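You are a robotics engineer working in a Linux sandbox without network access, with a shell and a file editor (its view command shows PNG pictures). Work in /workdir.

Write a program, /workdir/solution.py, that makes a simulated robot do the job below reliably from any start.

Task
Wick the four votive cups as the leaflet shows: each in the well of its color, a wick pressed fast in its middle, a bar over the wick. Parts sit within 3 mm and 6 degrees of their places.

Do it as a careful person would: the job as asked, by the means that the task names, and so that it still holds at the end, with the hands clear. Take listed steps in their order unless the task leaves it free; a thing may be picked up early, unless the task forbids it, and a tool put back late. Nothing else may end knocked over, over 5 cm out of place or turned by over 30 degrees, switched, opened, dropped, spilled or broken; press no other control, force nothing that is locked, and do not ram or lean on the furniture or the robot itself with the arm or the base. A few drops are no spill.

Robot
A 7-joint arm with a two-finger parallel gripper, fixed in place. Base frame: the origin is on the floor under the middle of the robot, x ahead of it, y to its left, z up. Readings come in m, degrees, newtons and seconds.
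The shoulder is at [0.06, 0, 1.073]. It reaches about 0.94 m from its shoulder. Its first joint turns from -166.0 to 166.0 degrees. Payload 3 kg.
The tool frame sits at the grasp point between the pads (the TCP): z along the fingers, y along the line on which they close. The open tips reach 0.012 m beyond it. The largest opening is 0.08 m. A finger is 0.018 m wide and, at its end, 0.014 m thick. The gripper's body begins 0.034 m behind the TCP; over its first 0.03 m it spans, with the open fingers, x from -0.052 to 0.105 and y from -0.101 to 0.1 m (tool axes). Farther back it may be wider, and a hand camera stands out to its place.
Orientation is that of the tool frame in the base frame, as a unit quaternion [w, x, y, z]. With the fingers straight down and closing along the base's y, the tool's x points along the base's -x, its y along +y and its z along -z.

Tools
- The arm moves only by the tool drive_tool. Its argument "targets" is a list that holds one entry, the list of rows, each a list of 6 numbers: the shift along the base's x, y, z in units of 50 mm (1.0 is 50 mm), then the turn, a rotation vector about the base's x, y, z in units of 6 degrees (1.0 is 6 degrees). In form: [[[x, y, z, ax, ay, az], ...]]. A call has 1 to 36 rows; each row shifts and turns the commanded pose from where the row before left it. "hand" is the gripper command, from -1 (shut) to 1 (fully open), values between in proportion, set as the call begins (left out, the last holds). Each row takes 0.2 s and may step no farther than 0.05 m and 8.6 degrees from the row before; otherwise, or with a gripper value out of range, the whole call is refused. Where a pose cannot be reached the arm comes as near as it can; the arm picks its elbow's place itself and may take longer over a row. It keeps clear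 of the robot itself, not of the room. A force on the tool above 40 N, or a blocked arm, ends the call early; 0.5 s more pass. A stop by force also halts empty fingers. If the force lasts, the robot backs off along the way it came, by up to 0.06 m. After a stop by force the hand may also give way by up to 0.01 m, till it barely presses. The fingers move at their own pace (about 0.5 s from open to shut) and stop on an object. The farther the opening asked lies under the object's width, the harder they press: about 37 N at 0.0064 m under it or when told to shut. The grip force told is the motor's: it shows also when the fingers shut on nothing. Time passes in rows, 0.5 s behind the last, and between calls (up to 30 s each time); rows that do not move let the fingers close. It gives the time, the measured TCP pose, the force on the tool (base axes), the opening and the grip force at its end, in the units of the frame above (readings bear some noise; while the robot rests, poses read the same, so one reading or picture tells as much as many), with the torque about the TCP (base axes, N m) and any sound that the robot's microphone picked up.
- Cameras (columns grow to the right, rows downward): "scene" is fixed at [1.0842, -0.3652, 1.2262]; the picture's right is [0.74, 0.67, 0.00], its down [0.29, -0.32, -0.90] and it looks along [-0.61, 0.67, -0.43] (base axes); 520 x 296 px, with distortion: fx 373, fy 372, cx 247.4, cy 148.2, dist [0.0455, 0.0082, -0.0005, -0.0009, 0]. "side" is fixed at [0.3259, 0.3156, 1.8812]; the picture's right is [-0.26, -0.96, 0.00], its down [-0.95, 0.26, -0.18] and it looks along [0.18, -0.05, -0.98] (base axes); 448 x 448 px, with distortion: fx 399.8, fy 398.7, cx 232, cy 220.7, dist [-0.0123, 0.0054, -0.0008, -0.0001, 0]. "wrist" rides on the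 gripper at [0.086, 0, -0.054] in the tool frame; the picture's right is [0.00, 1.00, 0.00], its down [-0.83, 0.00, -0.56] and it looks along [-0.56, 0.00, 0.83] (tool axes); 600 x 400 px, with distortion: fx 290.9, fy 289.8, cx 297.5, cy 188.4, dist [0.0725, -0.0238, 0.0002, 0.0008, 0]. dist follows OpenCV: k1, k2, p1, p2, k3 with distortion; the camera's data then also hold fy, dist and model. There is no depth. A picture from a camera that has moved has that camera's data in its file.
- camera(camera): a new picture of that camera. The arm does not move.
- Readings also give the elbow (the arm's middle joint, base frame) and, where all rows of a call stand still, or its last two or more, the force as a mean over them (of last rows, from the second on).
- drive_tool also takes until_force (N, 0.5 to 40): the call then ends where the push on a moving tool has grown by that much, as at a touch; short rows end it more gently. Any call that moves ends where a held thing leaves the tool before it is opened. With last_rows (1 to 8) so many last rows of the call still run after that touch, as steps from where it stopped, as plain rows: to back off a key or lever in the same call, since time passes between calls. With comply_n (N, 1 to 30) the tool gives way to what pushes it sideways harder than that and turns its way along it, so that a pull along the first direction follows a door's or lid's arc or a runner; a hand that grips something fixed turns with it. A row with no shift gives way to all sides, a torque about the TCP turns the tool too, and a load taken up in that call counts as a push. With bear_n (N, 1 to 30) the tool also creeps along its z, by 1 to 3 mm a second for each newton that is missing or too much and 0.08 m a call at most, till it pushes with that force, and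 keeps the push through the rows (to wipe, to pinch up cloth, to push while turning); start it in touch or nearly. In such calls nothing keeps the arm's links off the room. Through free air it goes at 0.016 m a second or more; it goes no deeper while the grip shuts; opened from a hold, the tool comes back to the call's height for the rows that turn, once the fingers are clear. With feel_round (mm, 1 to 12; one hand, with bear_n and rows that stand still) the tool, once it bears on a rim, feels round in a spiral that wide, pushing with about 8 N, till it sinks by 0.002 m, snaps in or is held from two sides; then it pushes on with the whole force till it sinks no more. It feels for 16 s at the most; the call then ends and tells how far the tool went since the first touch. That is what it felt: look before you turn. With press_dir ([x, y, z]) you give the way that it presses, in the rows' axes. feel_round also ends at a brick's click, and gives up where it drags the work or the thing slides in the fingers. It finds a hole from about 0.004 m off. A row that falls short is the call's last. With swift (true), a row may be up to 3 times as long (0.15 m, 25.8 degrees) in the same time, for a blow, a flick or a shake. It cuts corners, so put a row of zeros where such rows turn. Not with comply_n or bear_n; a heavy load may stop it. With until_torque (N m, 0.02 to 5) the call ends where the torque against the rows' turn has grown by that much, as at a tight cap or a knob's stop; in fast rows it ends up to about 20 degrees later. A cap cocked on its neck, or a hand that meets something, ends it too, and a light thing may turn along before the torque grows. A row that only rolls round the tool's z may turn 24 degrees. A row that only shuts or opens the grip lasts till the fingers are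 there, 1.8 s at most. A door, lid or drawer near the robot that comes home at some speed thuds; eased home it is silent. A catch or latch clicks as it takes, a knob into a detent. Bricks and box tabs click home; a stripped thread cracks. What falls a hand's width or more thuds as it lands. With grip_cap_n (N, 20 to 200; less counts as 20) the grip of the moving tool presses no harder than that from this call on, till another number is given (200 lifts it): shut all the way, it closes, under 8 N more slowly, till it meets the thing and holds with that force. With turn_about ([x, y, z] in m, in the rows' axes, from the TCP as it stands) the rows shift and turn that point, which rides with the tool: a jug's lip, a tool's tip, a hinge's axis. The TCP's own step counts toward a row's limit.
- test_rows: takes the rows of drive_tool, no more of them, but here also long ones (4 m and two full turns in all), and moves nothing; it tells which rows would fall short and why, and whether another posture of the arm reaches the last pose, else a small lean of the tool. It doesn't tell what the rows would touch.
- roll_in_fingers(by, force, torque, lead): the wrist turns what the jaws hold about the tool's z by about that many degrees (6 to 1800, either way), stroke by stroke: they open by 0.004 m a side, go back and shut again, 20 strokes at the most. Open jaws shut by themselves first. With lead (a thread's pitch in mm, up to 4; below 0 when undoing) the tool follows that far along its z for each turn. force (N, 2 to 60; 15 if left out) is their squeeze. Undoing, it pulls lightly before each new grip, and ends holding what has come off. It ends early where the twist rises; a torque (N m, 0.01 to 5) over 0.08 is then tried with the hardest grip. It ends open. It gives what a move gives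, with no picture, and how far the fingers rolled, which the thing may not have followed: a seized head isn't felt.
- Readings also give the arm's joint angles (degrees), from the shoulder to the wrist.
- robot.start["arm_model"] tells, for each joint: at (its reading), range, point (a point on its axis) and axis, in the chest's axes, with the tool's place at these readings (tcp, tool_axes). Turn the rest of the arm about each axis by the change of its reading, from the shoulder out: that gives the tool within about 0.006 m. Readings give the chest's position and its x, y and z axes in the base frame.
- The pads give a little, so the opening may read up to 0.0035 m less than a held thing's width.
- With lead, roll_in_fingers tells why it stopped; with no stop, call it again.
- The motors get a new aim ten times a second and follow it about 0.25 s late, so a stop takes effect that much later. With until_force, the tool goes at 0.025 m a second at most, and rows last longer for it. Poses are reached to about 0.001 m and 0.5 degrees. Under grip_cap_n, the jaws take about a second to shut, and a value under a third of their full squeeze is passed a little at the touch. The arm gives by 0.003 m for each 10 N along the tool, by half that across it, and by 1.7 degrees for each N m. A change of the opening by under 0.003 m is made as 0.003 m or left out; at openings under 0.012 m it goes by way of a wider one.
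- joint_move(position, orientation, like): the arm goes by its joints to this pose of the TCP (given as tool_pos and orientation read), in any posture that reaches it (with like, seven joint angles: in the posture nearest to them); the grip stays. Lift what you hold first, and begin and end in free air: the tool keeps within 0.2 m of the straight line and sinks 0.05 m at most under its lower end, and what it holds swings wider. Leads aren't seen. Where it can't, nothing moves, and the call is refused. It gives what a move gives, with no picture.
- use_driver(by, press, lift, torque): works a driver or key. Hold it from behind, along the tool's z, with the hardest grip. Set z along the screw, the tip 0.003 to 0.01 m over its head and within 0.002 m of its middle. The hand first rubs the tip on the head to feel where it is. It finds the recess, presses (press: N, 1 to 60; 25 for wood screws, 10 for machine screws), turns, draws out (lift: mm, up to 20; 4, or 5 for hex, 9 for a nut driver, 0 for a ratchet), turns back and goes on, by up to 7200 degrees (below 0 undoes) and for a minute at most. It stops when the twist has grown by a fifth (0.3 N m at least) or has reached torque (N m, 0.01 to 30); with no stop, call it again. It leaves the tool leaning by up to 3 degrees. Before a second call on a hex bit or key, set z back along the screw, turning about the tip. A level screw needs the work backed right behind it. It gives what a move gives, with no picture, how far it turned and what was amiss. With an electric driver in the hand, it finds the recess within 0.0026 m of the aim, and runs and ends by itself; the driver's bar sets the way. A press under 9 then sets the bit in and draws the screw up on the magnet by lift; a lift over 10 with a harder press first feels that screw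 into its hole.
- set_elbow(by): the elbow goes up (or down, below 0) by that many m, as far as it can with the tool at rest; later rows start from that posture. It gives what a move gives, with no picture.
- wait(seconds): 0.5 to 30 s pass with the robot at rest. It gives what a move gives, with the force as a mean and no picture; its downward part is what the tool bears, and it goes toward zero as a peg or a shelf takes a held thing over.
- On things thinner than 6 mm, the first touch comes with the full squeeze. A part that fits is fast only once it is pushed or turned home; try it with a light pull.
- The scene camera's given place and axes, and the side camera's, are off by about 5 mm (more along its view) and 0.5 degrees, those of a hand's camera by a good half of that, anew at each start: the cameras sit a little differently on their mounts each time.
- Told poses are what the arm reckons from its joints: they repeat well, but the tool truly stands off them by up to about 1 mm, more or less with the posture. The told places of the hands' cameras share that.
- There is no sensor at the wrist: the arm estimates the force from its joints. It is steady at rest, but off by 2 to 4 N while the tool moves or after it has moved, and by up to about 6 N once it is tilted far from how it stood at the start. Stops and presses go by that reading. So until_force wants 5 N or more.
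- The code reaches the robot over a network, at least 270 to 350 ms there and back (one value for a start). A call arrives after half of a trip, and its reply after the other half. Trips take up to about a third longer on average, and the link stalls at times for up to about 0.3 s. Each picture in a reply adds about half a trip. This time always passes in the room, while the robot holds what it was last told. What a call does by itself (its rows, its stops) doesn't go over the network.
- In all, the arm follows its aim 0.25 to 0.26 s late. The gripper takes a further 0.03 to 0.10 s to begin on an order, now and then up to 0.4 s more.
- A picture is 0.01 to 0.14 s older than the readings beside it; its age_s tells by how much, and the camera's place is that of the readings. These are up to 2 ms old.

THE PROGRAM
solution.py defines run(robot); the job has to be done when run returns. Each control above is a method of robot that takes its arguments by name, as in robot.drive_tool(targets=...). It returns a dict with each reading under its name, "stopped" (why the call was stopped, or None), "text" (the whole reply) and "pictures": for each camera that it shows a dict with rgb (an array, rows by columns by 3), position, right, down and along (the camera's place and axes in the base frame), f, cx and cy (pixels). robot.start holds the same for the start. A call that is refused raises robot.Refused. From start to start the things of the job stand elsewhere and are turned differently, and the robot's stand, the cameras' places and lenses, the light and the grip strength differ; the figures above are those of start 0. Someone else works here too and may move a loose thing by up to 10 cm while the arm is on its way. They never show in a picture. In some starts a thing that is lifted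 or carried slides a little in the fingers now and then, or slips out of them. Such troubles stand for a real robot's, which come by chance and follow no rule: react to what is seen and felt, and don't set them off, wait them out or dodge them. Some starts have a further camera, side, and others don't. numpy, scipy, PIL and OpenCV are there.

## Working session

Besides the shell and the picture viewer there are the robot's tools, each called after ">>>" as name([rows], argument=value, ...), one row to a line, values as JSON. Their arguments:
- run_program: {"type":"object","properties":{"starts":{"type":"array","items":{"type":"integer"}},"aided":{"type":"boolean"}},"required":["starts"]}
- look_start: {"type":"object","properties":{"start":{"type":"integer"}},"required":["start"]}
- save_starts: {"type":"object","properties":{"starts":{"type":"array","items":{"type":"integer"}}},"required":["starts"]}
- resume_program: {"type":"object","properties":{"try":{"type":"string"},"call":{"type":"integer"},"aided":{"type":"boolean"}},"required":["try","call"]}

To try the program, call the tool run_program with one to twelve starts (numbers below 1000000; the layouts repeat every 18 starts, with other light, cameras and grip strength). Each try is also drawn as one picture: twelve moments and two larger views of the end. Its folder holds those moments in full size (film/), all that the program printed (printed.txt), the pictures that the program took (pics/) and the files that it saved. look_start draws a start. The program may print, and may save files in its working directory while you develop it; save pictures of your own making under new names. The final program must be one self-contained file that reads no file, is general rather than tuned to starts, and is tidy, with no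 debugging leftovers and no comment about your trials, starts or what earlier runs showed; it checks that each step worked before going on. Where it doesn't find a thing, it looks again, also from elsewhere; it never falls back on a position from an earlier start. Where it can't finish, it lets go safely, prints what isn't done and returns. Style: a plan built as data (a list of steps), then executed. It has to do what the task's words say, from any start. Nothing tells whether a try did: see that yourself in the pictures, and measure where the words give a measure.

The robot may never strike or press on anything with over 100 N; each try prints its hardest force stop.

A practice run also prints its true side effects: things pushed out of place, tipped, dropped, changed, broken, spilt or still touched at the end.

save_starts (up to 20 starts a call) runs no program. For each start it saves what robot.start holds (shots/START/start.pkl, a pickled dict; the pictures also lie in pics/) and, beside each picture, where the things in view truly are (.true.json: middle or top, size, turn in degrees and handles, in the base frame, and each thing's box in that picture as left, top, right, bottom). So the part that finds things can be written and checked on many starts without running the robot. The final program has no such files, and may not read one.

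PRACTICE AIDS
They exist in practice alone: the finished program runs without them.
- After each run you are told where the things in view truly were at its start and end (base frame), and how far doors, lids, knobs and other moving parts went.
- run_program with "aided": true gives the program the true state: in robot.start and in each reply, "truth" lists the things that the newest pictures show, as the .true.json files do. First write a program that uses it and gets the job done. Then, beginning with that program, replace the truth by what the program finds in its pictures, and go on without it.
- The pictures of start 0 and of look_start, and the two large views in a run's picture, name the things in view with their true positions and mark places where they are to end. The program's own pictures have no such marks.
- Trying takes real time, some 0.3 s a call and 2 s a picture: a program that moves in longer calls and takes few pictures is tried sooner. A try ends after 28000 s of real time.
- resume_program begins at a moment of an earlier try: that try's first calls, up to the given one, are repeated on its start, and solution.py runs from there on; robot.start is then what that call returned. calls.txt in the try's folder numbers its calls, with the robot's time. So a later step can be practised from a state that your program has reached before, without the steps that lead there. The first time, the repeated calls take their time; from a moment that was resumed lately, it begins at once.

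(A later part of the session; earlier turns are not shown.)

```bash
cd /workdir && sed -n 420,860p solution.py
```

```text
def cup_colour(views, pose):
    """The colour of a cup's wall, however the cup lies."""
    wall = carry(arc(CUP_BORE - 0.001, 40, -0.003 * UP)[0], pose)
    return colour_name(np.median(np.concatenate([view.colours(wall) for view in views]), 0))


def find_cups(view, floor=TABLE):
    """Upright cups show as pairs of rings."""
    overhead = Overhead(view, floor + CUP_HEIGHT)
    found = overhead.peaks(overhead.match(join(arc(CUP_RADIUS, 150), arc(CUP_BORE - 0.0003, 150))), 0.72, 0.02, 12)
    cups = [Part("cup", pose_at(place, place[2]), score) for place, score in found]
    for cup in cups:
        cup.colour = colour_name(np.median(view.colours(arc(CUP_BORE - 0.003, 40, cup.pose[:3])[0]), 0))
    return [cup for cup in cups if cup.colour]


def find_wicks(view):
    """Wicks show as grey discs on the yellower wood, each with a rod rising from its middle."""
    overhead = Overhead(view, TABLE + 0.001)
    blueness = overhead.log[..., 2] - overhead.log[..., 0]
    nudges = 0.8 * overhead.pitch * grid(range(-2, 3), range(-2, 3), 0)
    wicks = []
    for place, _ in overhead.peaks(overhead.blur(blueness, 0.005) - overhead.blur(blueness, 0.014), 0.015, 0.012, 120):
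        inner, outer = (view.colours(arc(radius, 24, place)[0]) for radius in (0.006, 0.015))
        steps = (inner - outer) @ [-1, 0, 1]
        step = np.median(steps)
        tab, ground = (np.median(ring - ring[:, 1:2], 0) for ring in (inner, outer))
        glare = np.median(outer[:, 1]) > np.log(255)
        on_wood = step > 0.09 and np.abs(ground - view.wood).max() < 0.12
        if not (glare or on_wood) or step > 0.4 or np.abs(tab - [0.04, 0, -0.06]).max() > 0.12:
            continue
        spots = level(place) + TABLE * UP + nudges
        disc, rod = view.edge_score(shifted(TAB_EDGE, spots)), view.rod_score(shifted(ROD, spots))
        best = np.argmax(disc + rod)
        even = np.mean(np.abs(steps - step) < 0.35 * step)
        score = max(0.4 * disc[best] + 0.4 * even + 0.2 * rod[best], glare * (0.4 * disc[best] + 0.6 * rod[best]))
        if score > 0.6:
            wicks.append(Part("wick", pose_at(spots[best], TABLE), float(score)))
    return wicks


def find_bars(view):
    """Bars show as oblongs round a dark dot."""
    overhead = Overhead(view, ON_TABLE["bar"])
    red = overhead.log[..., 0]
    wooden = overhead.blur(red - overhead.log[..., 2], 0.005) > 0.08
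    dots = (overhead.blur(red, 0.004) - overhead.blur(red, 0.001)) * wooden
    yaws = np.arange(0, 180, 2.0)
    outlines = np.stack([posed(BAR_TOP[:, ::2], pose_at([0, 0], 0, yaw)) for yaw in yaws], 1)
    bars = []
    for place, _ in overhead.peaks(dots, 0.04, 0.006, 400):
        if np.percentile(view.colours(arc(0.0055, 12, place)[0])[:, 0], 20) - view.colours(place)[0, 0] > 0.06:
            scores = view.edge_score(shifted(outlines, place))
            if scores.max() > 0.68:
                bars.append(Part("bar", pose_at(place, place[2], yaws[scores.argmax()]), float(scores.max())))
    return bars


def find_plate(view):
    """The plate's likeliest pose, from pairs of coloured labels, and its score."""
    overhead = Overhead(view, PLATE_TOP)
    red, green, blue = np.moveaxis(overhead.log, -1, 0)
    labels = []
    tints = (red - green) / 2 - 0.1, np.minimum(green - red, green - blue), blue - red
    for tint, least in itertools.product(tints, (0.02, 0.06, 0.1)):
        mask = cv2.morphologyEx(np.uint8((tint > least) & overhead.clear), cv2.MORPH_CLOSE, np.ones((5, 5), np.uint8))
        for outline in cv2.findContours(mask, cv2.RETR_EXTERNAL, cv2.CHAIN_APPROX_SIMPLE)[0]:
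            middle, size, _ = cv2.minAreaRect(outline)
            if np.all(np.abs(np.sort(size) * overhead.pitch - [LABEL_WIDTH, LABEL_LENGTH]) < [0.008, 0.012]):
                labels.append(overhead.place(*middle))
    poses = []
    for first in labels:
        for second in labels:
            gaps, yaw = apart(first, second) / (SLOTS[1] - SLOTS[0]), bearing(second - first)
            if round(gaps) in (1, 2, 3) and abs(gaps - round(gaps)) < 0.08:
                poses += [pose_at(first - u * unit(yaw) - LABEL_ASIDE * unit(yaw + 90), PLATE_TOP, yaw)
                          for u in SLOTS[:-round(gaps)]]
    scored = [(pose, float(view.edge_score(posed(PLATE_EDGES, pose)))) for pose in poses]
    return max(scored, key=lambda found: found[1], default=(None, 0.0))


def read_labels(views, plate):
    """Which colour belongs to which slot of the plate."""
    slots = {}
    for u in SLOTS:
        patch = carry(grid(u + np.linspace(-0.03, 0.03, 21), LABEL_ASIDE + np.array([-0.007, 0.007]), 0), plate)
        seen = np.concatenate([view.colours(patch)[view.shows(patch)] for view in views])
        shade = np.median(seen - seen[:, 1:2], 0)
        slots[min(COLOURS, key=lambda name: np.linalg.norm(shade - LABEL_SHADES[name]))] = u
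    return slots


def find_leaflet(views, plate):
    """The leaflet's pose, from the long line behind the plate where the wood gives way to paper, and its score."""
    along, back = np.arange(-0.55, 0.55, 0.01), np.arange(0.04, 0.5, 0.004)
    blueness = [view.log[..., 2] - view.log[..., 0] for view in views]
    best = (None, 0.0)
    for yaw in bearing(plate - np.r_[SHOULDER, 0, 0, 0]) - 90 + np.arange(-45, 46, 1.5):
        behind = unit(yaw + 90)
        points = level(plate) + TABLE * UP + along[:, None] * unit(yaw) + back[:, None, None] * behind
        paler = seen = 0
        for view, blue in zip(views, blueness):
            near, far = view.project(points - 0.006 * behind), view.project(points + 0.006 * behind)
            usable = view.usable(near) & view.usable(far)
            paler = paler + usable * np.clip((sample(blue, far) - sample(blue, near)) / 0.08, -1, 1)
            seen = seen + usable
        local = np.abs((points - plate[:3]) @ axes_of(plate))
        off_plate = (local[..., 0] > PLATE_LENGTH / 2 + 0.015) | (local[..., 1] > PLATE_WIDTH / 2 + 0.015)
        scores = (off_plate * paler / np.maximum(seen, 1)).astype(np.float32)
        scores = cv2.GaussianBlur(cv2.blur(scores, (41, 1), borderType=cv2.BORDER_CONSTANT), (3, 3), 0)
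        if scores.max() > best[1]:
            best = pose_at(points.reshape(-1, 3)[scores.argmax()], TABLE, yaw), float(scores.max())
    return best


# ---------------------------------------------------------------------------------------------------- measuring things

def outline(kind, view, pose):
    """What a thing at this pose shows to the view, as terms for fit."""
    if kind == "wick":
        return [(view, posed(TAB_EDGE, pose), 0), (view, posed(ROD, pose), WICK_WIDTH)]
    if kind == "bar":
        return [(view, posed(BAR_FACES[round(pose[4] / 90)], pose), 0)]
    if kind in ("rim", "plate"):
        return [(view, posed(RIM_EDGES if kind == "rim" else PLATE_EDGES, pose), 0)]
    eye = (view.place - pose[:3]) @ axes_of(pose)
    front, half = bearing(eye), np.degrees(np.arccos(min(CUP_RADIUS / np.hypot(eye[0], eye[1]), 0.99)))
    foot = arc(CUP_RADIUS, 32, -CUP_FLANK * UP, front, 0.8 * half)
    if kind == "held cup":
        sides = [arc(CUP_RADIUS - 0.0003, 12, middle=front + side * 82, half=22) for side in (-1, 1)]
        return [(view.unmasked(), posed(join(foot, arc(CUP_BORE, 48, middle=front, half=105), *sides), pose), 0)]
    flanks = [CUP_RADIUS * unit(front + side * half) for side in (-1, 1)]
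    if pose[4] < 45:
        sides = [line(x - 0.046 * UP, x - 0.012 * UP, 12) for x in flanks]
        return [(view, posed(join(foot, RIM_EDGES, *sides), pose), 0)]
    base = -CUP_HEIGHT * UP
    near_end = RIM_EDGES[:, ::3] if eye[2] > MIDDLE["cup"] else arc(CUP_BASE, 48, base)
    ends = arc(CUP_RADIUS, 24, middle=front, half=half), arc(CUP_BASE, 24, base, front, half)
    return [(view, posed(join(near_end, *ends, *[line(x - 0.046 * UP, x, 24) for x in flanks]), pose), 0)]


def measure(kind, views, guesses, spread, search=(0.004, 0.004, 0), reaches=CLOSE_REACHES):
    """A thing's exact pose near one of the guesses, and how well it fits; search spans the tool's level x, y and up."""
    def model(pose):
        return [term for view in views for term in outline(kind, view, pose)]

    views, found = np.atleast_1d(views), []
    heading = turn([0, 0, bearing(views[0].tool_axes[:, 1]) - 90])
    for guess in np.atleast_2d(guesses):
        step = 1.5 * views[0].pixel(guess[:3])
        offsets = grid(*[step * np.arange(-(span // step), span // step + 1) for span in search]) @ heading.T
        scores = -np.linalg.norm(offsets, axis=1) * 5
        for view, shape, width in model(guess):
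            scores += (view.rod_score if width else view.edge_score)(shifted(shape[:, ::2], offsets))
        found.append((scores.max(), guess + np.r_[offsets[scores.argmax()], 0, 0, 0]))
    likeliest = sorted(found, key=lambda pair: -pair[0])[:3]
    return max((fit(model, guess, spread, reaches) for _, guess in likeliest), key=lambda pair: pair[1])


def calibrate(views, plate):
    """The camera's mount and the plate's pose that make all views of the plate agree, and how well they do."""
    def model(values):
        for view in views:
            view.remount(values[:6])
        return [(view, posed(PLATE_EDGES, values[6:]), 0) for view in views]

    def misses(change):
        pixels = [view.project(shape[0]) for view, shape, _ in model(guess + change * spread)]
        return np.r_[np.concatenate([(now - mark)[view.usable(mark)][::8].ravel()
                                     for view, now, mark in zip(views, pixels, marks)]), change]

    guess = np.r_[np.zeros(6), plate]
    spread = np.array([0.004] * 3 + [0.4] * 3 + [0.005, 0.005, 0, 1, 0, 0])
    alone = [measure("plate", view, plate, [0.005, 0.005, 0.005, 1, 0.5, 0.5], (0.022, 0.022, 0), (6, 4, 3, 2, 2))[0]
             for view, _, _ in model(guess)]
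    marks = [view.project(carry(PLATE_EDGES[0], pose)) for view, pose in zip(views, alone)]
    rough = guess + least_squares(misses, np.zeros(12), loss="cauchy").x * spread
    values, quality = fit(model, rough, spread, (4, 3, 2, 1.5, 1.5, 1.5))
    return values[:6], values[6:], quality


def wick_swing(view, stance):
    """How far a held wick has swung about the line on which the fingers close, by where its tab shows."""
    def score(swing):
        pose = np.r_[stance[:4], 0, swing]
        spots = grid(0, [-0.0007, 0, 0.0007], -np.arange(0.065, 0.0721, 0.0007)) @ axes_of(pose).T
        return view.edge_score(shifted(posed(TAB_EDGE, pose), spots)).max()

    return max(range(-36, 37), key=score)


def has_risen(rim, before, after):
    """Whether the cup with this rim is higher in the later view, by what its pixels match best."""
    radii = np.linspace(CUP_BORE - 0.001, CUP_RADIUS + 0.001, 6)
    points = np.concatenate([arc(radius, 90, rim[:3])[0] for radius in radii])
    points = points[before.shows(points) & after.shows(points)]
    shifts = grid(*[np.linspace(-0.002, 0.002, 9)] * 2, np.linspace(-0.001, 0.005, 13))
    misfit = np.abs(after.colours(points + shifts[:, None]) - before.colours(points)).mean((1, 2))
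    return bool(misfit[shifts[:, 2] < 0.0007].min() > 1.15 * misfit[shifts[:, 2] > 0.0013].min())


# --------------------------------------------------------------------------------------------- things that have fallen

STRIPS = {"cup": (0.045, 2 * CUP_RADIUS), "wick": (WICK_HEIGHT - 0.005, WICK_WIDTH), "bar": (BAR_LENGTH, BAR_HEIGHT)}
STRIP_TWISTS = {"cup": range(0, 360, 15), "wick": (-2, 2, 178, 182), "bar": (-2, 2, 178, 182)}
TINTS = {"wick": (0, 0, 1), "bar": (2, 0, -1), "white": (-1, 0, 1.3), "green": (-1, 1, 0), "blue": (-1, 0, 1),
         "red": (1, -1, 0)}
FLOORS = {"cup": (TABLE, PLATE_TOP, WELL_FLOOR), "wick": (TABLE, PLATE_TOP, SEATED_RIM),
          "bar": (TABLE, PLATE_TOP, SEATED_RIM - 0.002)}
SURE_FIT, SURE_FIT_ON_PLATE = {"cup": 0.62, "wick": 0.55, "bar": 0.68}, 0.75
FALLEN = [0.003, 0.003, 0.0005, 4, 0.3, 0]


def find_strips(view, kind, colour):
    """Where such parts may be lying, any way up: they show as strips of their own tint."""
    overhead = Overhead(view, TABLE + {"cup": CUP_RADIUS, "wick": 0.005, "bar": 0.012}[kind])
    scores, yaws = overhead.strips(TINTS[colour or kind], *STRIPS[kind])
    parts = []
    for place, clearness in overhead.peaks(scores, 0.25, 0.02, 20):
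        shade = np.median(view.colours(arc(STRIPS[kind][1] / 4, 24, place)[0]), 0)
        if 0.3 < apart(place, SHOULDER) < 0.92 and colour_name(shade) in ([colour] if colour else ["white", None]):
            yaw = yaws[overhead.index(place)] + 90 * (kind == "wick")
            parts.append(Part(kind, resting(kind, place, TABLE, yaw, RESTING_LEANS[kind][1]), clearness, colour))
    return parts


def recognise(kind, views, sightings, floors):
    """How a part rests near one of these sightings, flat on one of the floors or propped up, and how well that fits."""
    pitches, found = (0, -17, 17) if kind == "bar" else (0,), []
    for lean in LEANS[kind]:
        twists, span = (STRIP_TWISTS[kind], 0.009) if lean or kind == "bar" else ((0,), 0.018)
        guesses = [resting(kind, seen.middle, floor, seen.pose[3] + twist, lean, pitch)
                   for seen, floor, twist, pitch in itertools.product(sightings, floors, twists, pitches)]
        pose, quality = measure(kind, views, guesses, [0.003, 0.003, 0.005, 4, 4, 5 * (kind == "bar")], (span, span, 0))
        found.append(Part(kind, pose, quality + (0.12 if lean == 180 else 0)))  # an underside has faint edges
    best = max(found, key=lambda part: part.score)
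    for lean, floor in itertools.product(RESTING_LEANS[kind], floors):
        flat = resting(kind, best.middle, floor, best.pose[3], lean)
        if np.abs(carry(SURFACES[kind], flat) - best.surface()).max() < 0.004:
            return measure(kind, views, flat, FALLEN if lean else [*FALLEN[:4], 0, 0])[0], best.score
    return best.pose, best.score


# ------------------------------------------------------------------------------------------------------------- the arm

CRUISE = 0.925
UPPER_ARM, FOREARM, FOREARM_KINK, FULL_STRETCH = 0.3266, 0.3928, 12, 0.712
WRIST_TURN, LEAST_BEND, WRIST_RADIUS = (-105, 195), 2, 0.065


class Setback(Exception):
    """A step went wrong, in a way that another attempt may mend."""


def stance_at(place, heading, tilt=0.0):
    """Where and how the hand stands: x, y, z, the way that its camera side faces away from, its fingers' tilt."""
    return np.array([place[0], place[1], place[2], heading, tilt])


def tool_axes(stance):
    return turn([0, 0, stance[3]]) @ turn([0, -stance[4], 0]) @ np.diag([-1.0, 1, -1])


def backed_off(stance, distance):
    return stance_at(stance[:3] - distance * tool_axes(stance)[:, 2], *stance[3:])


def raised(stance, z):
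    return stance_at([*stance[:2], max(z, stance[2])], *stance[3:])


def azimuth(place):
    return bearing(place[:3] - SHOULDER)


def around(radius, angle, z):
    return level(SHOULDER) + radius * unit(angle) + z * UP


def heading_at(place, heading):
    """The heading, counted the way round that the wrist can turn at this place."""
    return wrap(heading, azimuth(place) + np.mean(WRIST_TURN))


def wrist_of(stance):
    """The middle of the arm's wrist, and that of the forearm's cheek beside it."""
    fingers = tool_axes(stance)[:, 2]
    root = stance[:3] - 0.21 * fingers
    aside = np.cross(root - SHOULDER, fingers)
    aside /= np.linalg.norm(aside)
    return root - 0.088 * np.cross(fingers, aside) + np.outer([0, 0.07], aside)


def reachable(stance):
    """Whether the arm gets there with its elbow up and its wrist bent the usual way."""
    wrist = wrist_of(stance)[0] - SHOULDER
    stretch = np.linalg.norm(wrist)
    if not (0.25 < stretch < FULL_STRETCH and WRIST_TURN[0] <= stance[3] - azimuth(stance) <= WRIST_TURN[1]):
        return False
    at_wrist = np.arccos((stretch ** 2 + FOREARM ** 2 - UPPER_ARM ** 2) / (2 * FOREARM * stretch))
    dip = np.degrees(at_wrist - np.arcsin(wrist[2] / stretch)) + FOREARM_KINK
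    ahead, aside = stance[4] * unit(stance[3] - bearing(wrist))[:2]
    return 90 - dip - ahead + 0.4 * abs(aside) > LEAST_BEND


def sweep(start, goal, step=0.045):
    """Stances from start to goal, swinging round the robot."""
    ends = np.array([[apart(s, SHOULDER), azimuth(s), *s[2:]] for s in (start, goal)])
    change = ends[1] - ends[0]
    length = np.linalg.norm([change[0], np.radians(change[1]) * ends[:, 0].max(), change[2]])
    count = int(max(length / step, np.hypot(*change[3:]) / 7)) + 1
    return [stance_at(around(*values[:3]), *values[3:]) for values in np.linspace(*ends, count + 1)[1:]]


def hand_boxes(opening):
    """Middles and half sizes of boxes that enclose the hand, and its fingers unless the opening is None."""
    boxes = [[(-0.052, -0.101, -0.064), (0.105, 0.101, -0.034)],
             [(-0.06, -0.101, -0.13), (0.11, 0.101, -0.064)],
             [(-0.07, -0.07, -0.27), (0.07, 0.07, -0.13)]]
    for side in () if opening is None else (-1, 1):
        gap = side * opening / 2
        boxes += [[(-0.009, gap, -0.007), (0.009, gap + side * 0.014, 0.012)],
                  [(-0.013, gap, -0.034), (0.013, gap + side * 0.026, -0.007)]]
    boxes = np.array(boxes)
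    return boxes.mean(1), np.abs(boxes[:, 1] - boxes[:, 0]) / 2


def headroom(stance):
    """The gap between the hand's body and the table."""
    upward, (middles, halves) = tool_axes(stance)[2], hand_boxes(None)
    return stance[2] + (middles @ upward - halves @ np.abs(upward)).min() - TABLE


def clearance(stance, opening, points):
    """The least gap that the hand and the wrist leave to the points and to the table."""
    wrist, (middles, halves) = wrist_of(stance), hand_boxes(opening)
    local = (points - stance[:3]) @ tool_axes(stance)
    to_hand = np.linalg.norm(np.maximum(np.abs(local[:, None] - middles) - halves, 0), axis=-1)
    to_wrist = np.r_[np.linalg.norm(points[:, None] - wrist, axis=-1).ravel(), wrist[:, 2] - TABLE]
    return float(min(to_hand.min(initial=1.0), to_wrist.min() - WRIST_RADIUS, headroom(stance)))


def least_height(stance, opening, load, points):
    """How high an upright hand has to be here to pass over the points, with its load given in the tool's frame."""
    middles, halves = hand_boxes(opening)
    lows, highs = np.r_[middles - halves, [load.min(0)]], np.r_[middles + halves, [load.max(0)]]
    local = ((points - stance[:3]) @ tool_axes(stance))[:, None, :2]
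    under = np.all((local > lows[:, :2] - 0.025) & (local < highs[:, :2] + 0.025), axis=-1)
    return (np.where(under, points[:, 2:], PLATE_TOP).max(0) + highs[:, 2]).max() + 0.02


def facing(place, distance, heading, tilt):
    """The stance from which the camera looks straight at the place."""
    back = tool_axes([0, 0, 0, heading, tilt]) @ (CAMERA_PLACE + distance * CAMERA_AXES[:, 2])
    return stance_at(place[:3] - back, heading, tilt)


def alike(a, b):
    return apart(a, b) < 0.11 and abs(a[3] - b[3]) < 20 and abs(a[4] - b[4]) < 9


class Arm:
    def __init__(self, robot):
        self.robot, self.reading = robot, robot.start

    @property
    def place(self):
        return np.array(self.reading["tool_pos"])

    @property
    def axes(self):
        return Rotation.from_quat(np.roll(self.reading["orientation"], -1)).as_matrix()

    @property
    def stance(self):
        heading, fingers = heading_at(self.place, bearing(self.axes[:, 1]) - 90), self.axes[:, 2]
        return stance_at(self.place, heading, np.degrees(np.arctan2(fingers @ unit(heading), -fingers[2])))

    @property
    def opening(self):
        return self.reading["opening"]

    @property
    def push(self):
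        return self.reading["force"][2]

    def drive(self, moves, rest=1, opening=None, **options):
        """Run moves (shift, turn), then rest for some rows. Tells whether all of them ran."""
        rows = []
        for shift, twist in moves:
            count = int(max(np.linalg.norm(shift) / 0.049, np.linalg.norm(twist) / 8.5)) + 1
            rows += [(np.r_[shift / 0.05, twist / 6] / count).tolist()] * count
        rows += [[0.0] * 6] * rest
        if opening is not None:
            options["hand"] = float(opening / 0.04 - 1)
        for first in range(0, len(rows), 36):
            self.reading = self.robot.drive_tool(targets=[rows[first:first + 36]], **options)
            if self.reading["stopped"]:
                return False
        return True

    def follow(self, stances, opening=None):
        """Go through the stances in free air. Tells whether the last one was reached."""
        places = [self.place] + [stance[:3] for stance in stances]
        axes = [self.axes] + [tool_axes(stance) for stance in stances]
        twists = [Rotation.from_matrix(b @ a.T).as_rotvec(degrees=True) for a, b in zip(axes, axes[1:])]
        self.drive(zip(np.diff(places, axis=0), twists), opening=opening)
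        askew = np.degrees(Rotation.from_matrix(axes[-1] @ self.axes.T).magnitude())
        return np.linalg.norm(places[-1] - self.place) < 0.004 and askew < 2

    def shift(self, by, step=0.01, **options):
        count = int(np.linalg.norm(by) / step) + 1
        return self.drive([(by / count, np.zeros(3))] * count, **options)

    def ease(self, by):
        """Shift slowly and stop at a touch. Tells whether the way was free."""
        return self.shift(by, 0.003, until_force=6)

    def creep(self, millimetres):
        """Go up, or down below 0, a millimetre at a time. Gives by how much the hand's push has grown."""
        push = self.push
        self.drive([(np.sign(millimetres) * 0.001 * UP, np.zeros(3))] * abs(millimetres), rest=2)
        return self.push - push

    def rise(self, z):
        if self.place[2] < z - 0.002:
            self.shift((z - self.place[2]) * UP, 0.02)

    def grip(self, opening, force=200):
        self.drive([], rest=3 if force == 200 else 7, opening=opening, grip_cap_n=force)

    def feel_in(self, force, radius):
        self.drive([], rest=2, bear_n=force, feel_round=radius)

    @property
    def contorted(self):
        joints = self.reading["joint angles"]
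        return abs(joints[2]) > 70 or abs(joints[4]) > 120

    def regroup(self):
```

```bash
cd /workdir && sed -n 860,1320p solution.py
```

```text
    def regroup(self):
        """Go up and, if the joints find a way, into the plain posture."""
        self.rise(1.0)
        for radius, z, swing in ((0.5, 1.05, 0), (0.45, 1.15, 0), (0.55, 1.1, -15), (0.55, 1.1, 15), (0.4, 1.05, -30)):
            angle = float(np.clip(azimuth(self.place), -120, 120)) + swing
            stance = stance_at(around(radius, angle, z), angle)
            orientation = np.roll(Rotation.from_matrix(tool_axes(stance)).as_quat(), 1)
            with contextlib.suppress(self.robot.Refused):
                self.reading = self.robot.joint_move(position=stance[:3].tolist(), orientation=orientation.tolist(),
                                                     like=[angle, 0, 0, 120, 0, 60, 0])
                return

    def picture(self):
        return self.robot.camera(camera="wrist")["pictures"]["wrist"]


# ------------------------------------------------------------------------------------------------------ taking a thing

GRIP_HEIGHT = {"cup": -0.012, "wick": 0.067, "bar": 0.0055}
LOOK_DISTANCE, LAST_LOOK_DISTANCE = 0.1, 0.035
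LEAST_GAP, EASY_GAP = 0.004, 0.014
# Where the fingers may hold a fallen part, and how far short of its next rest it may be let go.
HOLDS = {"cup": [(0, 0.003, -0.016)], "wick": [(0, 0, 0.045), (0, 0, 0.058)],
         "bar": [(0, 0.008, -0.001), (0, 0.013, -0.001)], "upturned bar": [(0, 0.004, -0.016)]}
MOST_SHORT = {"cup": 24, "wick": 16, "bar": 24}
JAWS = {"cup": (0.076, 2 * CUP_RADIUS), "wick": (0.026, WICK_WIDTH), "bar": (0.08, BAR_LENGTH)}


@dataclass
class Grip:
    """A way to take a part, at the point hold of its own frame.

    An apt grip gets the job on: an upright part can be placed with it, a fallen one be righted by tipping the hand.
    With any other grip the part is first set down where it lies handier. A skew grip turns a bar as it closes.
    """
    turned: float
    tilt: float
    hold: tuple
    opening: float
    width: float
    cost: float
    apt: bool = False
    tipping: float = 0
    skew: float = 0
    above: float = 0

    def stance(self, part):
        place = carry(self.hold, part.pose) + self.above * UP
        fingertips = np.abs(unit(self.tilt)) @ [0.012, 0.009, 0]
        place[2] = max(place[2], part.floor + fingertips + 0.0012)
        return stance_at(place, heading_at(place, part.pose[3] + self.turned + self.skew), self.tilt)

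    def release(self, part, spot, yaw):
        """The stance in which the part touches the table at the spot, and the part as it then comes to rest."""
        tipped = Part(part.kind, resting(part.kind, spot, TABLE, yaw, part.pose[4] - abs(self.tipping), part.pose[5]))
        lean = min(RESTING_LEANS[part.kind], key=lambda lean: abs(lean - tipped.pose[4]))
        place = carry((self.stance(part)[:3] - part.pose[:3]) @ axes_of(part.pose), tipped.pose)
        laid = Part(part.kind, resting(part.kind, spot, TABLE, yaw, lean), 0.9, part.colour, doubtful=not part.standing)
        return stance_at(place, heading_at(place, yaw + self.turned), self.tilt + self.tipping), laid


def upright_grips(kind):
    height = GRIP_HEIGHT[kind]
    if kind == "bar":
        tilts = (0, -10, 10, -20, 18, -25, 24, -30, -38, -44)
        grips = [Grip(side, tilt, (along, 0, height), 0.034 + 1.2e-5 * skew ** 2, BAR_WIDTH,
                      abs(tilt) + 1.5 * abs(skew) + 800 * abs(along), not (skew or tilt or along), skew=skew)
                 for side in (0, 180) for skew in (0, -10, 10, -20, 20, -30, 30, -40, 40, -50, 50) for tilt in tilts
                 for along in (0, -0.012, 0.012, -0.024, 0.024)]
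        return grips + [Grip(side, tilt, (0, 0, height), *JAWS[kind], 45 + abs(tilt))
                        for side in (90, 270) for tilt in tilts]
    tilts = (0, 10, -10, 20, -20, 28, -28, 35, -35, 40, -40, 45, -45, -50)
    return [Grip(turned, tilt, (0, 0, height + 0.005 * (kind == "cup" and tilt > 20)), *JAWS[kind], abs(tilt), not tilt)
            for turned in range(0, 360, 10) for tilt in tilts]


def righting_grips(kind, lean):
    """Grips that close along the axis about which the part has fallen over."""
    part, grips = Part(kind, resting(kind, UP, TABLE, 0, lean)), []
    holds, needed = (HOLDS["upturned bar"], 90) if lean == 180 else (HOLDS[kind], lean)
    for (turned, way), tilt, hold in itertools.product(((90, -1), (270, 1)), range(-48, 31, 6), holds):
        for short in range(0, min(MOST_SHORT[kind] + 1, needed), 4):
            grip = Grip(turned, tilt, hold, *JAWS[kind], 0, True, way * (needed - short))
            drop = max(LEAST_GAP + 0.001 - headroom(grip.release(part, UP, 0)[0]), 0)
            grip.cost = 2 * short + 4000 * drop + 0.2 * abs(tilt + grip.tipping)
            if drop < 0.012:
                grips.append(grip)
    return grips


def moving_grips(kind):
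    """Grips that only get a fallen part away from where it lies."""
    tilts, aboves = (0, 15, -15, 30, -30, 42, -42), (0, 0.004, 0.008)
    if kind == "bar":
        ways = [(turned, skew, (along, 0, MIDDLE[kind]), 0.04, BAR_WIDTH)
                for turned in (0, 180) for skew in (0, -20, 20) for along in (0, -0.012, 0.012, -0.024, 0.024)]
    else:
        ways = [(turned, skew, (0, 0, along), *JAWS[kind]) for turned in (90, 270) for skew in (0, -20, 20, -40, 40)
                for along in {"cup": (-0.016, -0.026), "wick": (0.045, 0.03, 0.058, 0.068)}[kind]]
    return [Grip(turned, tilt, hold, opening, width, 150 + abs(tilt) + abs(skew) + 3000 * above, skew=skew, above=above)
            for (turned, skew, hold, opening, width), tilt, above in itertools.product(ways, tilts, aboves)]


@functools.cache
def grips_for(kind, lean, pitched):
    if pitched:
        return moving_grips(kind)
    return righting_grips(kind, lean) + moving_grips(kind) if lean else upright_grips(kind)


def way_gap(stance, opening, part, obstacles):
    """The hand's least gap to other things while it comes to this stance at the part, or leaves it."""
    way = [backed_off(stance, distance) for distance in (0, 0.03, 0.06, LOOK_DISTANCE)]
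    way.append(raised(stance, stance[2] + 0.03))
    if not all(map(reachable, way)) or clearance(stance, None, part.surface()) < LEAST_GAP:
        return 0.0
    near = obstacles[np.linalg.norm(obstacles - stance[:3], axis=1) < 0.42]
    return min(clearance(step, opening, near) for step in way)


def best_grip(part, obstacles, shunned=(), apt_only=False):
    """The handiest grip that keeps clear of the obstacles and is unlike the shunned stances, and its cost."""
    def effort(grip):
        heading = heading_at(part.pose, part.pose[3] + grip.turned + grip.skew)
        return grip.cost + 30 * (not grip.apt) + abs(heading - azimuth(part.pose)) / 30

    best = (None, np.inf)
    grips = [grip for grip in grips_for(part.kind, part.lean, part.pitched) if grip.apt or not apt_only]
    for grip in sorted(grips, key=effort):
        if effort(grip) >= best[1]:
            break
        stance = grip.stance(part)
        gap = way_gap(stance, grip.opening, part, obstacles)
        cost = effort(grip) + 6000 * max(EASY_GAP - gap, 0) + 200 * max(0.03 - gap, 0)
        cost += 200 * sum(alike(stance, other) for other in shunned)
        if gap >= LEAST_GAP and cost < best[1]:
            best = grip, cost
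    return best


# ------------------------------------------------------------------------------------------------------------- the job

STANDING = {"cup": [0.003, 0.003, 0.0005, 0, 0.3, 0.3],
            "wick": [0.003, 0.003, 0.0003, 0, 0.5, 0.5],
            "bar": [0.003, 0.003, 0.0003, 3, 0, 0],
            "plate": [0.003, 0.003, 0.0003, 1, 0, 0]}
FREE = [0.003, 0.003, 0.003, 3, 2, 2]
SEATED = {"cup": [0.003, 0.003, 0.001, 0, 1, 1], "bar": [0.003, 0.003, 0.001, 3, 1, 1]}
ASKEW = {"cup": [(0, 0)], "bar": [(0, -6), (0, 6)] + [(twist, 0) for twist in range(-40, 41, 4)]}
HELD = {"cup": ("held cup", [0.003, 0.003, 0.003, 0, 2, 2], (0.003, 0.001, 0.007), (0,)),
        "wick": ("wick", [0.0007, 0.001, 0.005, 0, 0.5, 0.5], (0.001, 0.001, 0.012), (0,)),
        "bar": ("bar", FREE, (0.004, 0.001, 0.005), (0, -2.5, 2.5))}
GOOD_FIT, SEATED_FIT = 0.4, {"cup": 0.4, "bar": 0.7}
RELEASE = {"cup": 0.066, "wick": 0.016, "bar": 0.023}
WICK_TIP = IN_PLACE["wick"] + WICK_HEIGHT
IN_FUNNEL, MOST_SWING = 0.0015, 6
# The arm moves in steps of a millimetre, so it cannot always come nearer to an aim than the last of these.
NEAR_ENOUGH = np.array([0.45, 0.5, 0.5, 0.55, 0.6, 0.6, 0.65, 0.65, 0.68, 0.7, 0.7, 0.72, 0.75, 0.8, 0.9]) / 1000
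# Millimetres of press, for each new hold on a wick. A deeper press tends to peel the sticker, so it comes last.
PRESSES = [(1, 1)] * 5 + [(1, 2)]
PULL_HEIGHT, PINCH_HEIGHT = 4, 0.008


def twin_of(seen, parts):
    return next((part for part in parts if part.kind == seen.kind and apart(part.middle, seen.middle) < 0.014), None)


class Job:
    def __init__(self, robot):
        self.arm = Arm(robot)
        self.mount, self.cast = np.zeros(6), np.zeros(3)
        self.plate = self.leaflet = None
        self.slots, self.loose, self.table_marks = {}, [], None
        self.placed, self.proven = {colour: {} for colour in COLOURS}, set()
        self.held = self.held_grip = None
        self.upset, self.clues, self.dismissed, self.shunned = False, {}, [], []

    # Knowing where things are

    def look(self):
        return View(self.arm.picture(), self.mount, self.arm.opening, self.cast)

    def look_from(self, stance):
        self.travel(stance)
        return self.look()

    def overview(self, angle):
        return self.look_from(stance_at(around(0.56, angle, 1.06), angle, -22))

    def views_from(self, stances):
        """The views from those of the stances that the arm gets to."""
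        for stance in stances:
            with contextlib.suppress(Setback):
                yield self.look_from(stance)

    def fixtures(self):
        """The plate, the leaflet and whatever is in place on the plate."""
        return [part for part in (self.plate, self.leaflet) if part] + \
               [part for parts in self.placed.values() for part in parts.values()]

    def obstacles(self, but=None):
        """Points on all known things but this part and what it rests on."""
        points = np.concatenate([part.surface() for part in self.fixtures() + self.loose
                                 if but is None or part is self.plate or apart(part.middle, but.middle) > 0.01])
        return points if but is None else points[points[:, 2] > but.floor + 0.001]

    def on_plate(self, place, margin=0.0):
        local = (place - self.plate.pose[:3]) @ axes_of(self.plate.pose)
        return bool(np.all(np.abs(local[:2]) < np.array([PLATE_LENGTH, PLATE_WIDTH]) / 2 + margin))

    def well(self, colour):
        return carry([self.slots[colour], WELL_ASIDE, 0], self.plate.pose)

    def seat(self, kind, colour):
        """The pose that a part is to have at this well."""
        return pose_at(self.well(colour), IN_PLACE[kind], (self.plate.pose[3] + 90) * (kind == "bar"))

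    def sits(self, kind, colour, pose):
        off = pose - self.seat(kind, colour)
        off[3] = wrap(off[3], 0, 180) * (kind == "bar")
        return bool(np.all(np.abs(off) < [0.0025, 0.0025, 0.003, 5.3, 3, 3]))

    def vacant(self, kind, colour):
        """The wells at which such a part is still wanted."""
        return [name for name in ([colour] if colour else COLOURS) if kind not in self.placed[name]]

    def lose(self, kind, place):
        """Note that such a part has got out of hand about there; it may have knocked wicks loose."""
        self.upset, self.clues[kind], self.dismissed = True, place, []
        self.proven -= {("wick", colour) for colour in COLOURS if apart(self.well(colour), place) < 0.06}

    def still_loose(self, kind, colour=None):
        """How many parts of this kind should lie about."""
        return len(self.vacant(kind, colour)) - bool(self.held and (self.held.kind, self.held.colour) == (kind, colour))

    def known(self, kind, colour=None):
        """The loose parts of this kind, the surest first."""
        return sorted((part for part in self.loose if (part.kind, part.colour) == (kind, colour)),
                      key=lambda part: (part.misses, -part.score))

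    def missing(self):
        wanted = [("cup", colour) for colour in COLOURS] + [("wick", None), ("bar", None)]
        return [key for key in wanted
                if sum(not part.misses and part.score > 0.75 for part in self.known(*key)) < self.still_loose(*key)]

    def take_stock(self, view):
        """Bring the list of parts that stand on the table up to date with what the view shows."""
        standing = [part for part in self.loose if part.standing]
        view = view.without(*[part.surface() for part in self.loose if not part.standing])
        off_plate = view.without(*[part.surface() for part in self.fixtures()])
        cups = [cup for cup in find_cups(view) if not self.on_plate(cup.middle, 0.02)]
        on_wood = off_plate.without(*[cup.surface() for cup in cups])
        sightings = cups + [part for part in find_wicks(view) + find_bars(view) if on_wood.shows(part.pose[:3])[0]]
        for part in standing:
            part.misses += bool((off_plate if part.kind == "cup" else on_wood).shows(part.surface()).all())
        for seen in sightings:
            seen.seen_from = float(np.linalg.norm(seen.pose[:3] - view.place))
            seen.doubtful, twin = self.upset, twin_of(seen, self.loose)
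            if not twin and not twin_of(seen, self.dismissed):
                self.loose.append(seen)
            elif twin in standing:
                if seen.seen_from < twin.seen_from or apart(twin.pose, seen.pose) > 0.005:
                    seen.pose[3] = wrap(seen.pose[3], twin.pose[3], 180)
                    twin.pose, twin.seen_from = seen.pose, seen.seen_from
                if seen.score > twin.score:
                    twin.score, twin.colour = seen.score, seen.colour
                twin.misses = 0
        for key in {(part.kind, part.colour) for part in self.loose}:
            surplus = self.known(*key)[self.still_loose(*key):]
            self.loose = [part for part in self.loose if not (part in surplus and part.misses)]

    def close_stances(self, place, distance):
        """Three stances round a place, from which it is seen at about that distance."""
        obstacles = self.obstacles()
        for more, tilt, twist in itertools.product((0, 0.04, 0.09), (-22, -10, 0, 15), (0, -45, 45, -90, 90)):
            heading = azimuth(place) + twist
            middle = facing(place[:3] + 0.025 * unit(heading), distance + more, heading, tilt)
            stances = [middle + np.r_[0.05 * unit(heading + side), 0, 0] for side in (0, 120, 240)]
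            if all(reachable(stance) and clearance(stance, 0.08, obstacles) > 0.025 for stance in stances):
                return stances
        return []

    def examine(self, part):
        """Look closely from three sides at a doubtful part. Note how it truly rests, or else dismiss it."""
        views = list(self.views_from(self.close_stances(part.middle, 0.24)))
        self.loose = [other for other in self.loose if other is not part]
        if views:
            strips = [seen for seen in find_strips(views[0], part.kind, part.colour)
                      if apart(seen.middle, part.middle) < 0.03]
            floors = FLOORS[part.kind][:1 + self.on_plate(part.middle, 0.04) + self.on_plate(part.middle)]
            pose, quality = recognise(part.kind, views, [part] + strips[:1], floors)
            seen = Part(part.kind, pose, 0.9, part.colour)
            sure = quality > (SURE_FIT_ON_PLATE if self.on_plate(seen.middle) else SURE_FIT[seen.kind])
            if sure and not twin_of(seen, self.fixtures()) and seen.colour in (None, cup_colour(views, pose)):
                self.loose = [other for other in self.loose if not twin_of(seen, [other])]
                for colour in self.vacant(seen.kind, seen.colour):
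                    if self.sits(seen.kind, colour, pose):
                        self.placed[colour][seen.kind] = seen
                        raise Setback(f"the {seen.kind} has turned up in its place at the {colour} well")
                self.loose.append(seen)
                return
        self.dismissed.append(part)

    def clear_doubts(self, key):
        for part in self.known(*key):
            if part.doubtful and part.score > 0.75 and part in self.loose:
                self.examine(part)

    def look_for_fallen(self, view, key, near):
        """Examine the likeliest places in the view at which such a part may have come to lie."""
        def promise(seen):
            return seen.score - apart(seen.middle, near) / (1.5 if seen.kind == "cup" else 0.6)

        sure = [part for part in self.fixtures() + self.loose if part.score > 0.75 and not part.misses]
        view = view.without(*[part.surface() for part in sure if part is not self.plate])
        strips = [seen for seen in find_strips(view, *key)
                  if promise(seen) > 0.15 and not twin_of(seen, self.dismissed)]
        landed = [cup for cup in find_cups(view, PLATE_TOP) if cup.colour == key[1] and self.on_plate(cup.middle)]
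        landed += [Part(key[0], self.seat(key[0], colour), colour=key[1]) for colour in self.vacant(*key)
                   if apart(self.well(colour), near) < 0.07]
        landed = [seen for seen in landed if not twin_of(seen, self.dismissed + self.loose)]
        for seen in landed + sorted(strips, key=promise, reverse=True)[:3]:
            if key in self.missing():
                self.examine(seen)

    def search(self, keys, near):
        """Look from more and more places, beginning near there, till none of these parts is missing."""
        angles = azimuth(self.plate.pose) + np.arange(-60, 61, 15)
        stances = [stance_at(around(radius, angle, z), angle, tilt) for angle in angles[np.abs(angles) < 135]
                   for radius, z, tilt in ((0.52, 1.05, -22), (0.64, 1.0, -8))]
        stances = [stance for stance in stances if clearance(stance, 0.08, self.leaflet.surface()) > 0.04]
        stances.sort(key=lambda stance: apart(stance, near))
        if self.upset:
            stances = self.close_stances(pose_at(near, TABLE), 0.3)[:2] + stances
        for view in self.views_from(stances):
            self.take_stock(view)
            for key in keys if self.upset else ():
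                self.clear_doubts(key)
                if key in self.missing():
                    self.look_for_fallen(view, key, near)
            if not set(keys).intersection(self.missing()):
                return
        self.upset, self.dismissed = True, []

    def track_plate(self, view):
        """Measure the plate anew in this view, and move what stands on it along. Tells whether it was there."""
        view = view.without(*[part.surface() for parts in self.placed.values() for part in parts.values()])
        pose, quality = measure("plate", view, self.plate.pose, STANDING["plate"])
        if quality > 0.6:
            self.move_plate(pose)
        return quality > 0.6

    def move_plate(self, pose):
        for parts in self.placed.values():
            for part in parts.values():
                part.pose[:2] = carry((part.pose[:3] - self.plate.pose[:3]) @ axes_of(self.plate.pose), pose)[:2]
                part.pose[3] += wrap(pose[3] - self.plate.pose[3])
        self.plate.pose = pose

    def find_plate_again(self):
        middle = azimuth(self.plate.pose)
        for angle in middle + np.array([0, -15, 15, -30, 30]):
            view = self.overview(angle)
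            pose, score = find_plate(view)
            if score > 0.3:
                self.move_plate(measure("plate", view, pose, STANDING["plate"])[0])
                return
        raise Setback("the plate is not to be seen")

    # Getting about

    def route(self, goal):
        """Stances that lead to the goal: up, across by a way that clears the leaflet, and down."""
        start, step = self.arm.stance, 0.022 if self.held else 0.045
        ends = raised(start, CRUISE), raised(goal, CRUISE)
        for radius in (None, 0.68, 0.62, 0.54, 0.46):
            inner = [stance_at(around(min(radius, apart(end, SHOULDER)), azimuth(end), end[2]), end[3])
                     for end in ends if radius]
            way = [ends[0], *inner, ends[1]]
            across = np.array([ends[0]] + [stance for a, b in zip(way, way[1:]) for stance in sweep(a, b, step)])
            if self.ready():
                across[:, 2] = self.carrying_heights(across, start[2], goal[2])
            gaps = [clearance(stance, 0.08, self.leaflet.surface()) if self.leaflet else 1 for stance in across]
            if min(gaps) > min(0.035, gaps[0] - 0.002, gaps[-1] - 0.002) and all(map(reachable, across[2:-1])):
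                break
        return sweep(start, across[0], 0.65 * step) + list(across[1:]) + sweep(across[-1], goal, 0.55 * step)

    def carrying_heights(self, way, first, last):
        """Heights along the way at which the held part just clears all things, so that it could not fall far."""
        load = (carry(SURFACES[self.held.kind], self.held_pose()) - self.arm.place) @ self.arm.axes
        obstacles = self.obstacles()
        needed = [least_height(stance, self.arm.opening, load, obstacles) for stance in way]
        needed = np.clip(needed, min(first, last), CRUISE)
        needed[[0, -1]] = np.maximum(needed[[0, -1]], [first, last])
        steps = np.arange(len(way))
        return (needed - 0.015 * np.maximum(np.abs(steps - steps[:, None]) - 1, 0)).max(1)

    def travel(self, goal, opening=None):
        if self.arm.contorted and not self.held:
            self.arm.regroup()
        for _ in range(2):
            arrived = self.arm.follow(self.route(goal), opening)
            self.check_hold()
            if arrived:
                return
            self.arm.regroup()
        self.shunned.append(goal)
        raise Setback("the arm does not get where it should")

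    def ready(self):
        """Whether a part is held in such a way that it can be placed."""
        return bool(self.held and self.held_grip.apt and not self.held_grip.tipping)

    def check_hold(self):
        if self.held and self.arm.opening < self.held_grip.width / 4:
            kind, self.held = self.held.kind, None
            self.lose(kind, self.arm.place)
            raise Setback(f"the {kind} slipped out of the fingers")

    def held_pose(self):
        """Where the held part is if it has not slid."""
        stance = self.arm.stance
        yaw = stance[3] if self.held.kind == "bar" else 0
        return pose_at(stance, stance[2] - GRIP_HEIGHT[self.held.kind], yaw)

    def hidden(self):
        """The body that blocks the camera's sight, if one is held."""
        return [carry(SURFACES[self.held.kind] * 1.15, self.held_pose())] if self.held else []

    # Fetching a part

    def choose(self, kind, colour):
        """The part to take next, and the grip for it. One that lies on the plate is in the way and comes first."""
        def trouble(option):
            part, _, cost = option
            return cost + 200 * (part.misses + max(0.8 - part.score, 0)) - 500 * self.on_plate(part.middle)

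        key = kind, colour
        self.clear_doubts(key)
        if key in self.missing():
            places = [part.pose for part in self.known(*key) if part.misses] + [self.arm.place]
            self.search([key], self.clues.get(kind, places[0]))
        if key not in self.missing():
            self.clues.pop(kind, None)
        options = [(part, *best_grip(part, self.obstacles(part), self.shunned))
                   for part in self.known(*key)[:self.still_loose(*key)]]
        options = [option for option in options if option[1]]
        if not options:
            for part in self.known(*key):
                part.doubtful = True
            raise Setback(f"there is no {kind} that the hand can get at")
        return min(options, key=trouble)[:2]

    def confirm(self, part, view):
        """Measure a loose part closely. Tells whether it is still where it was."""
        in_front = [other.surface() for other in self.fixtures() + self.loose if other is not part
                    and other.kind == "cup" and apart(other.pose, view.place) < apart(part.pose, view.place) - 0.01]
        spread = FALLEN if part.lean else STANDING[part.kind]
        pose, quality = measure(part.kind, view.without(*in_front), part.pose, spread)
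        if quality > GOOD_FIT:
            part.pose[[0, 1, 3]], part.seen_from = pose[[0, 1, 3]], float(np.linalg.norm(pose[:3] - view.place))
```

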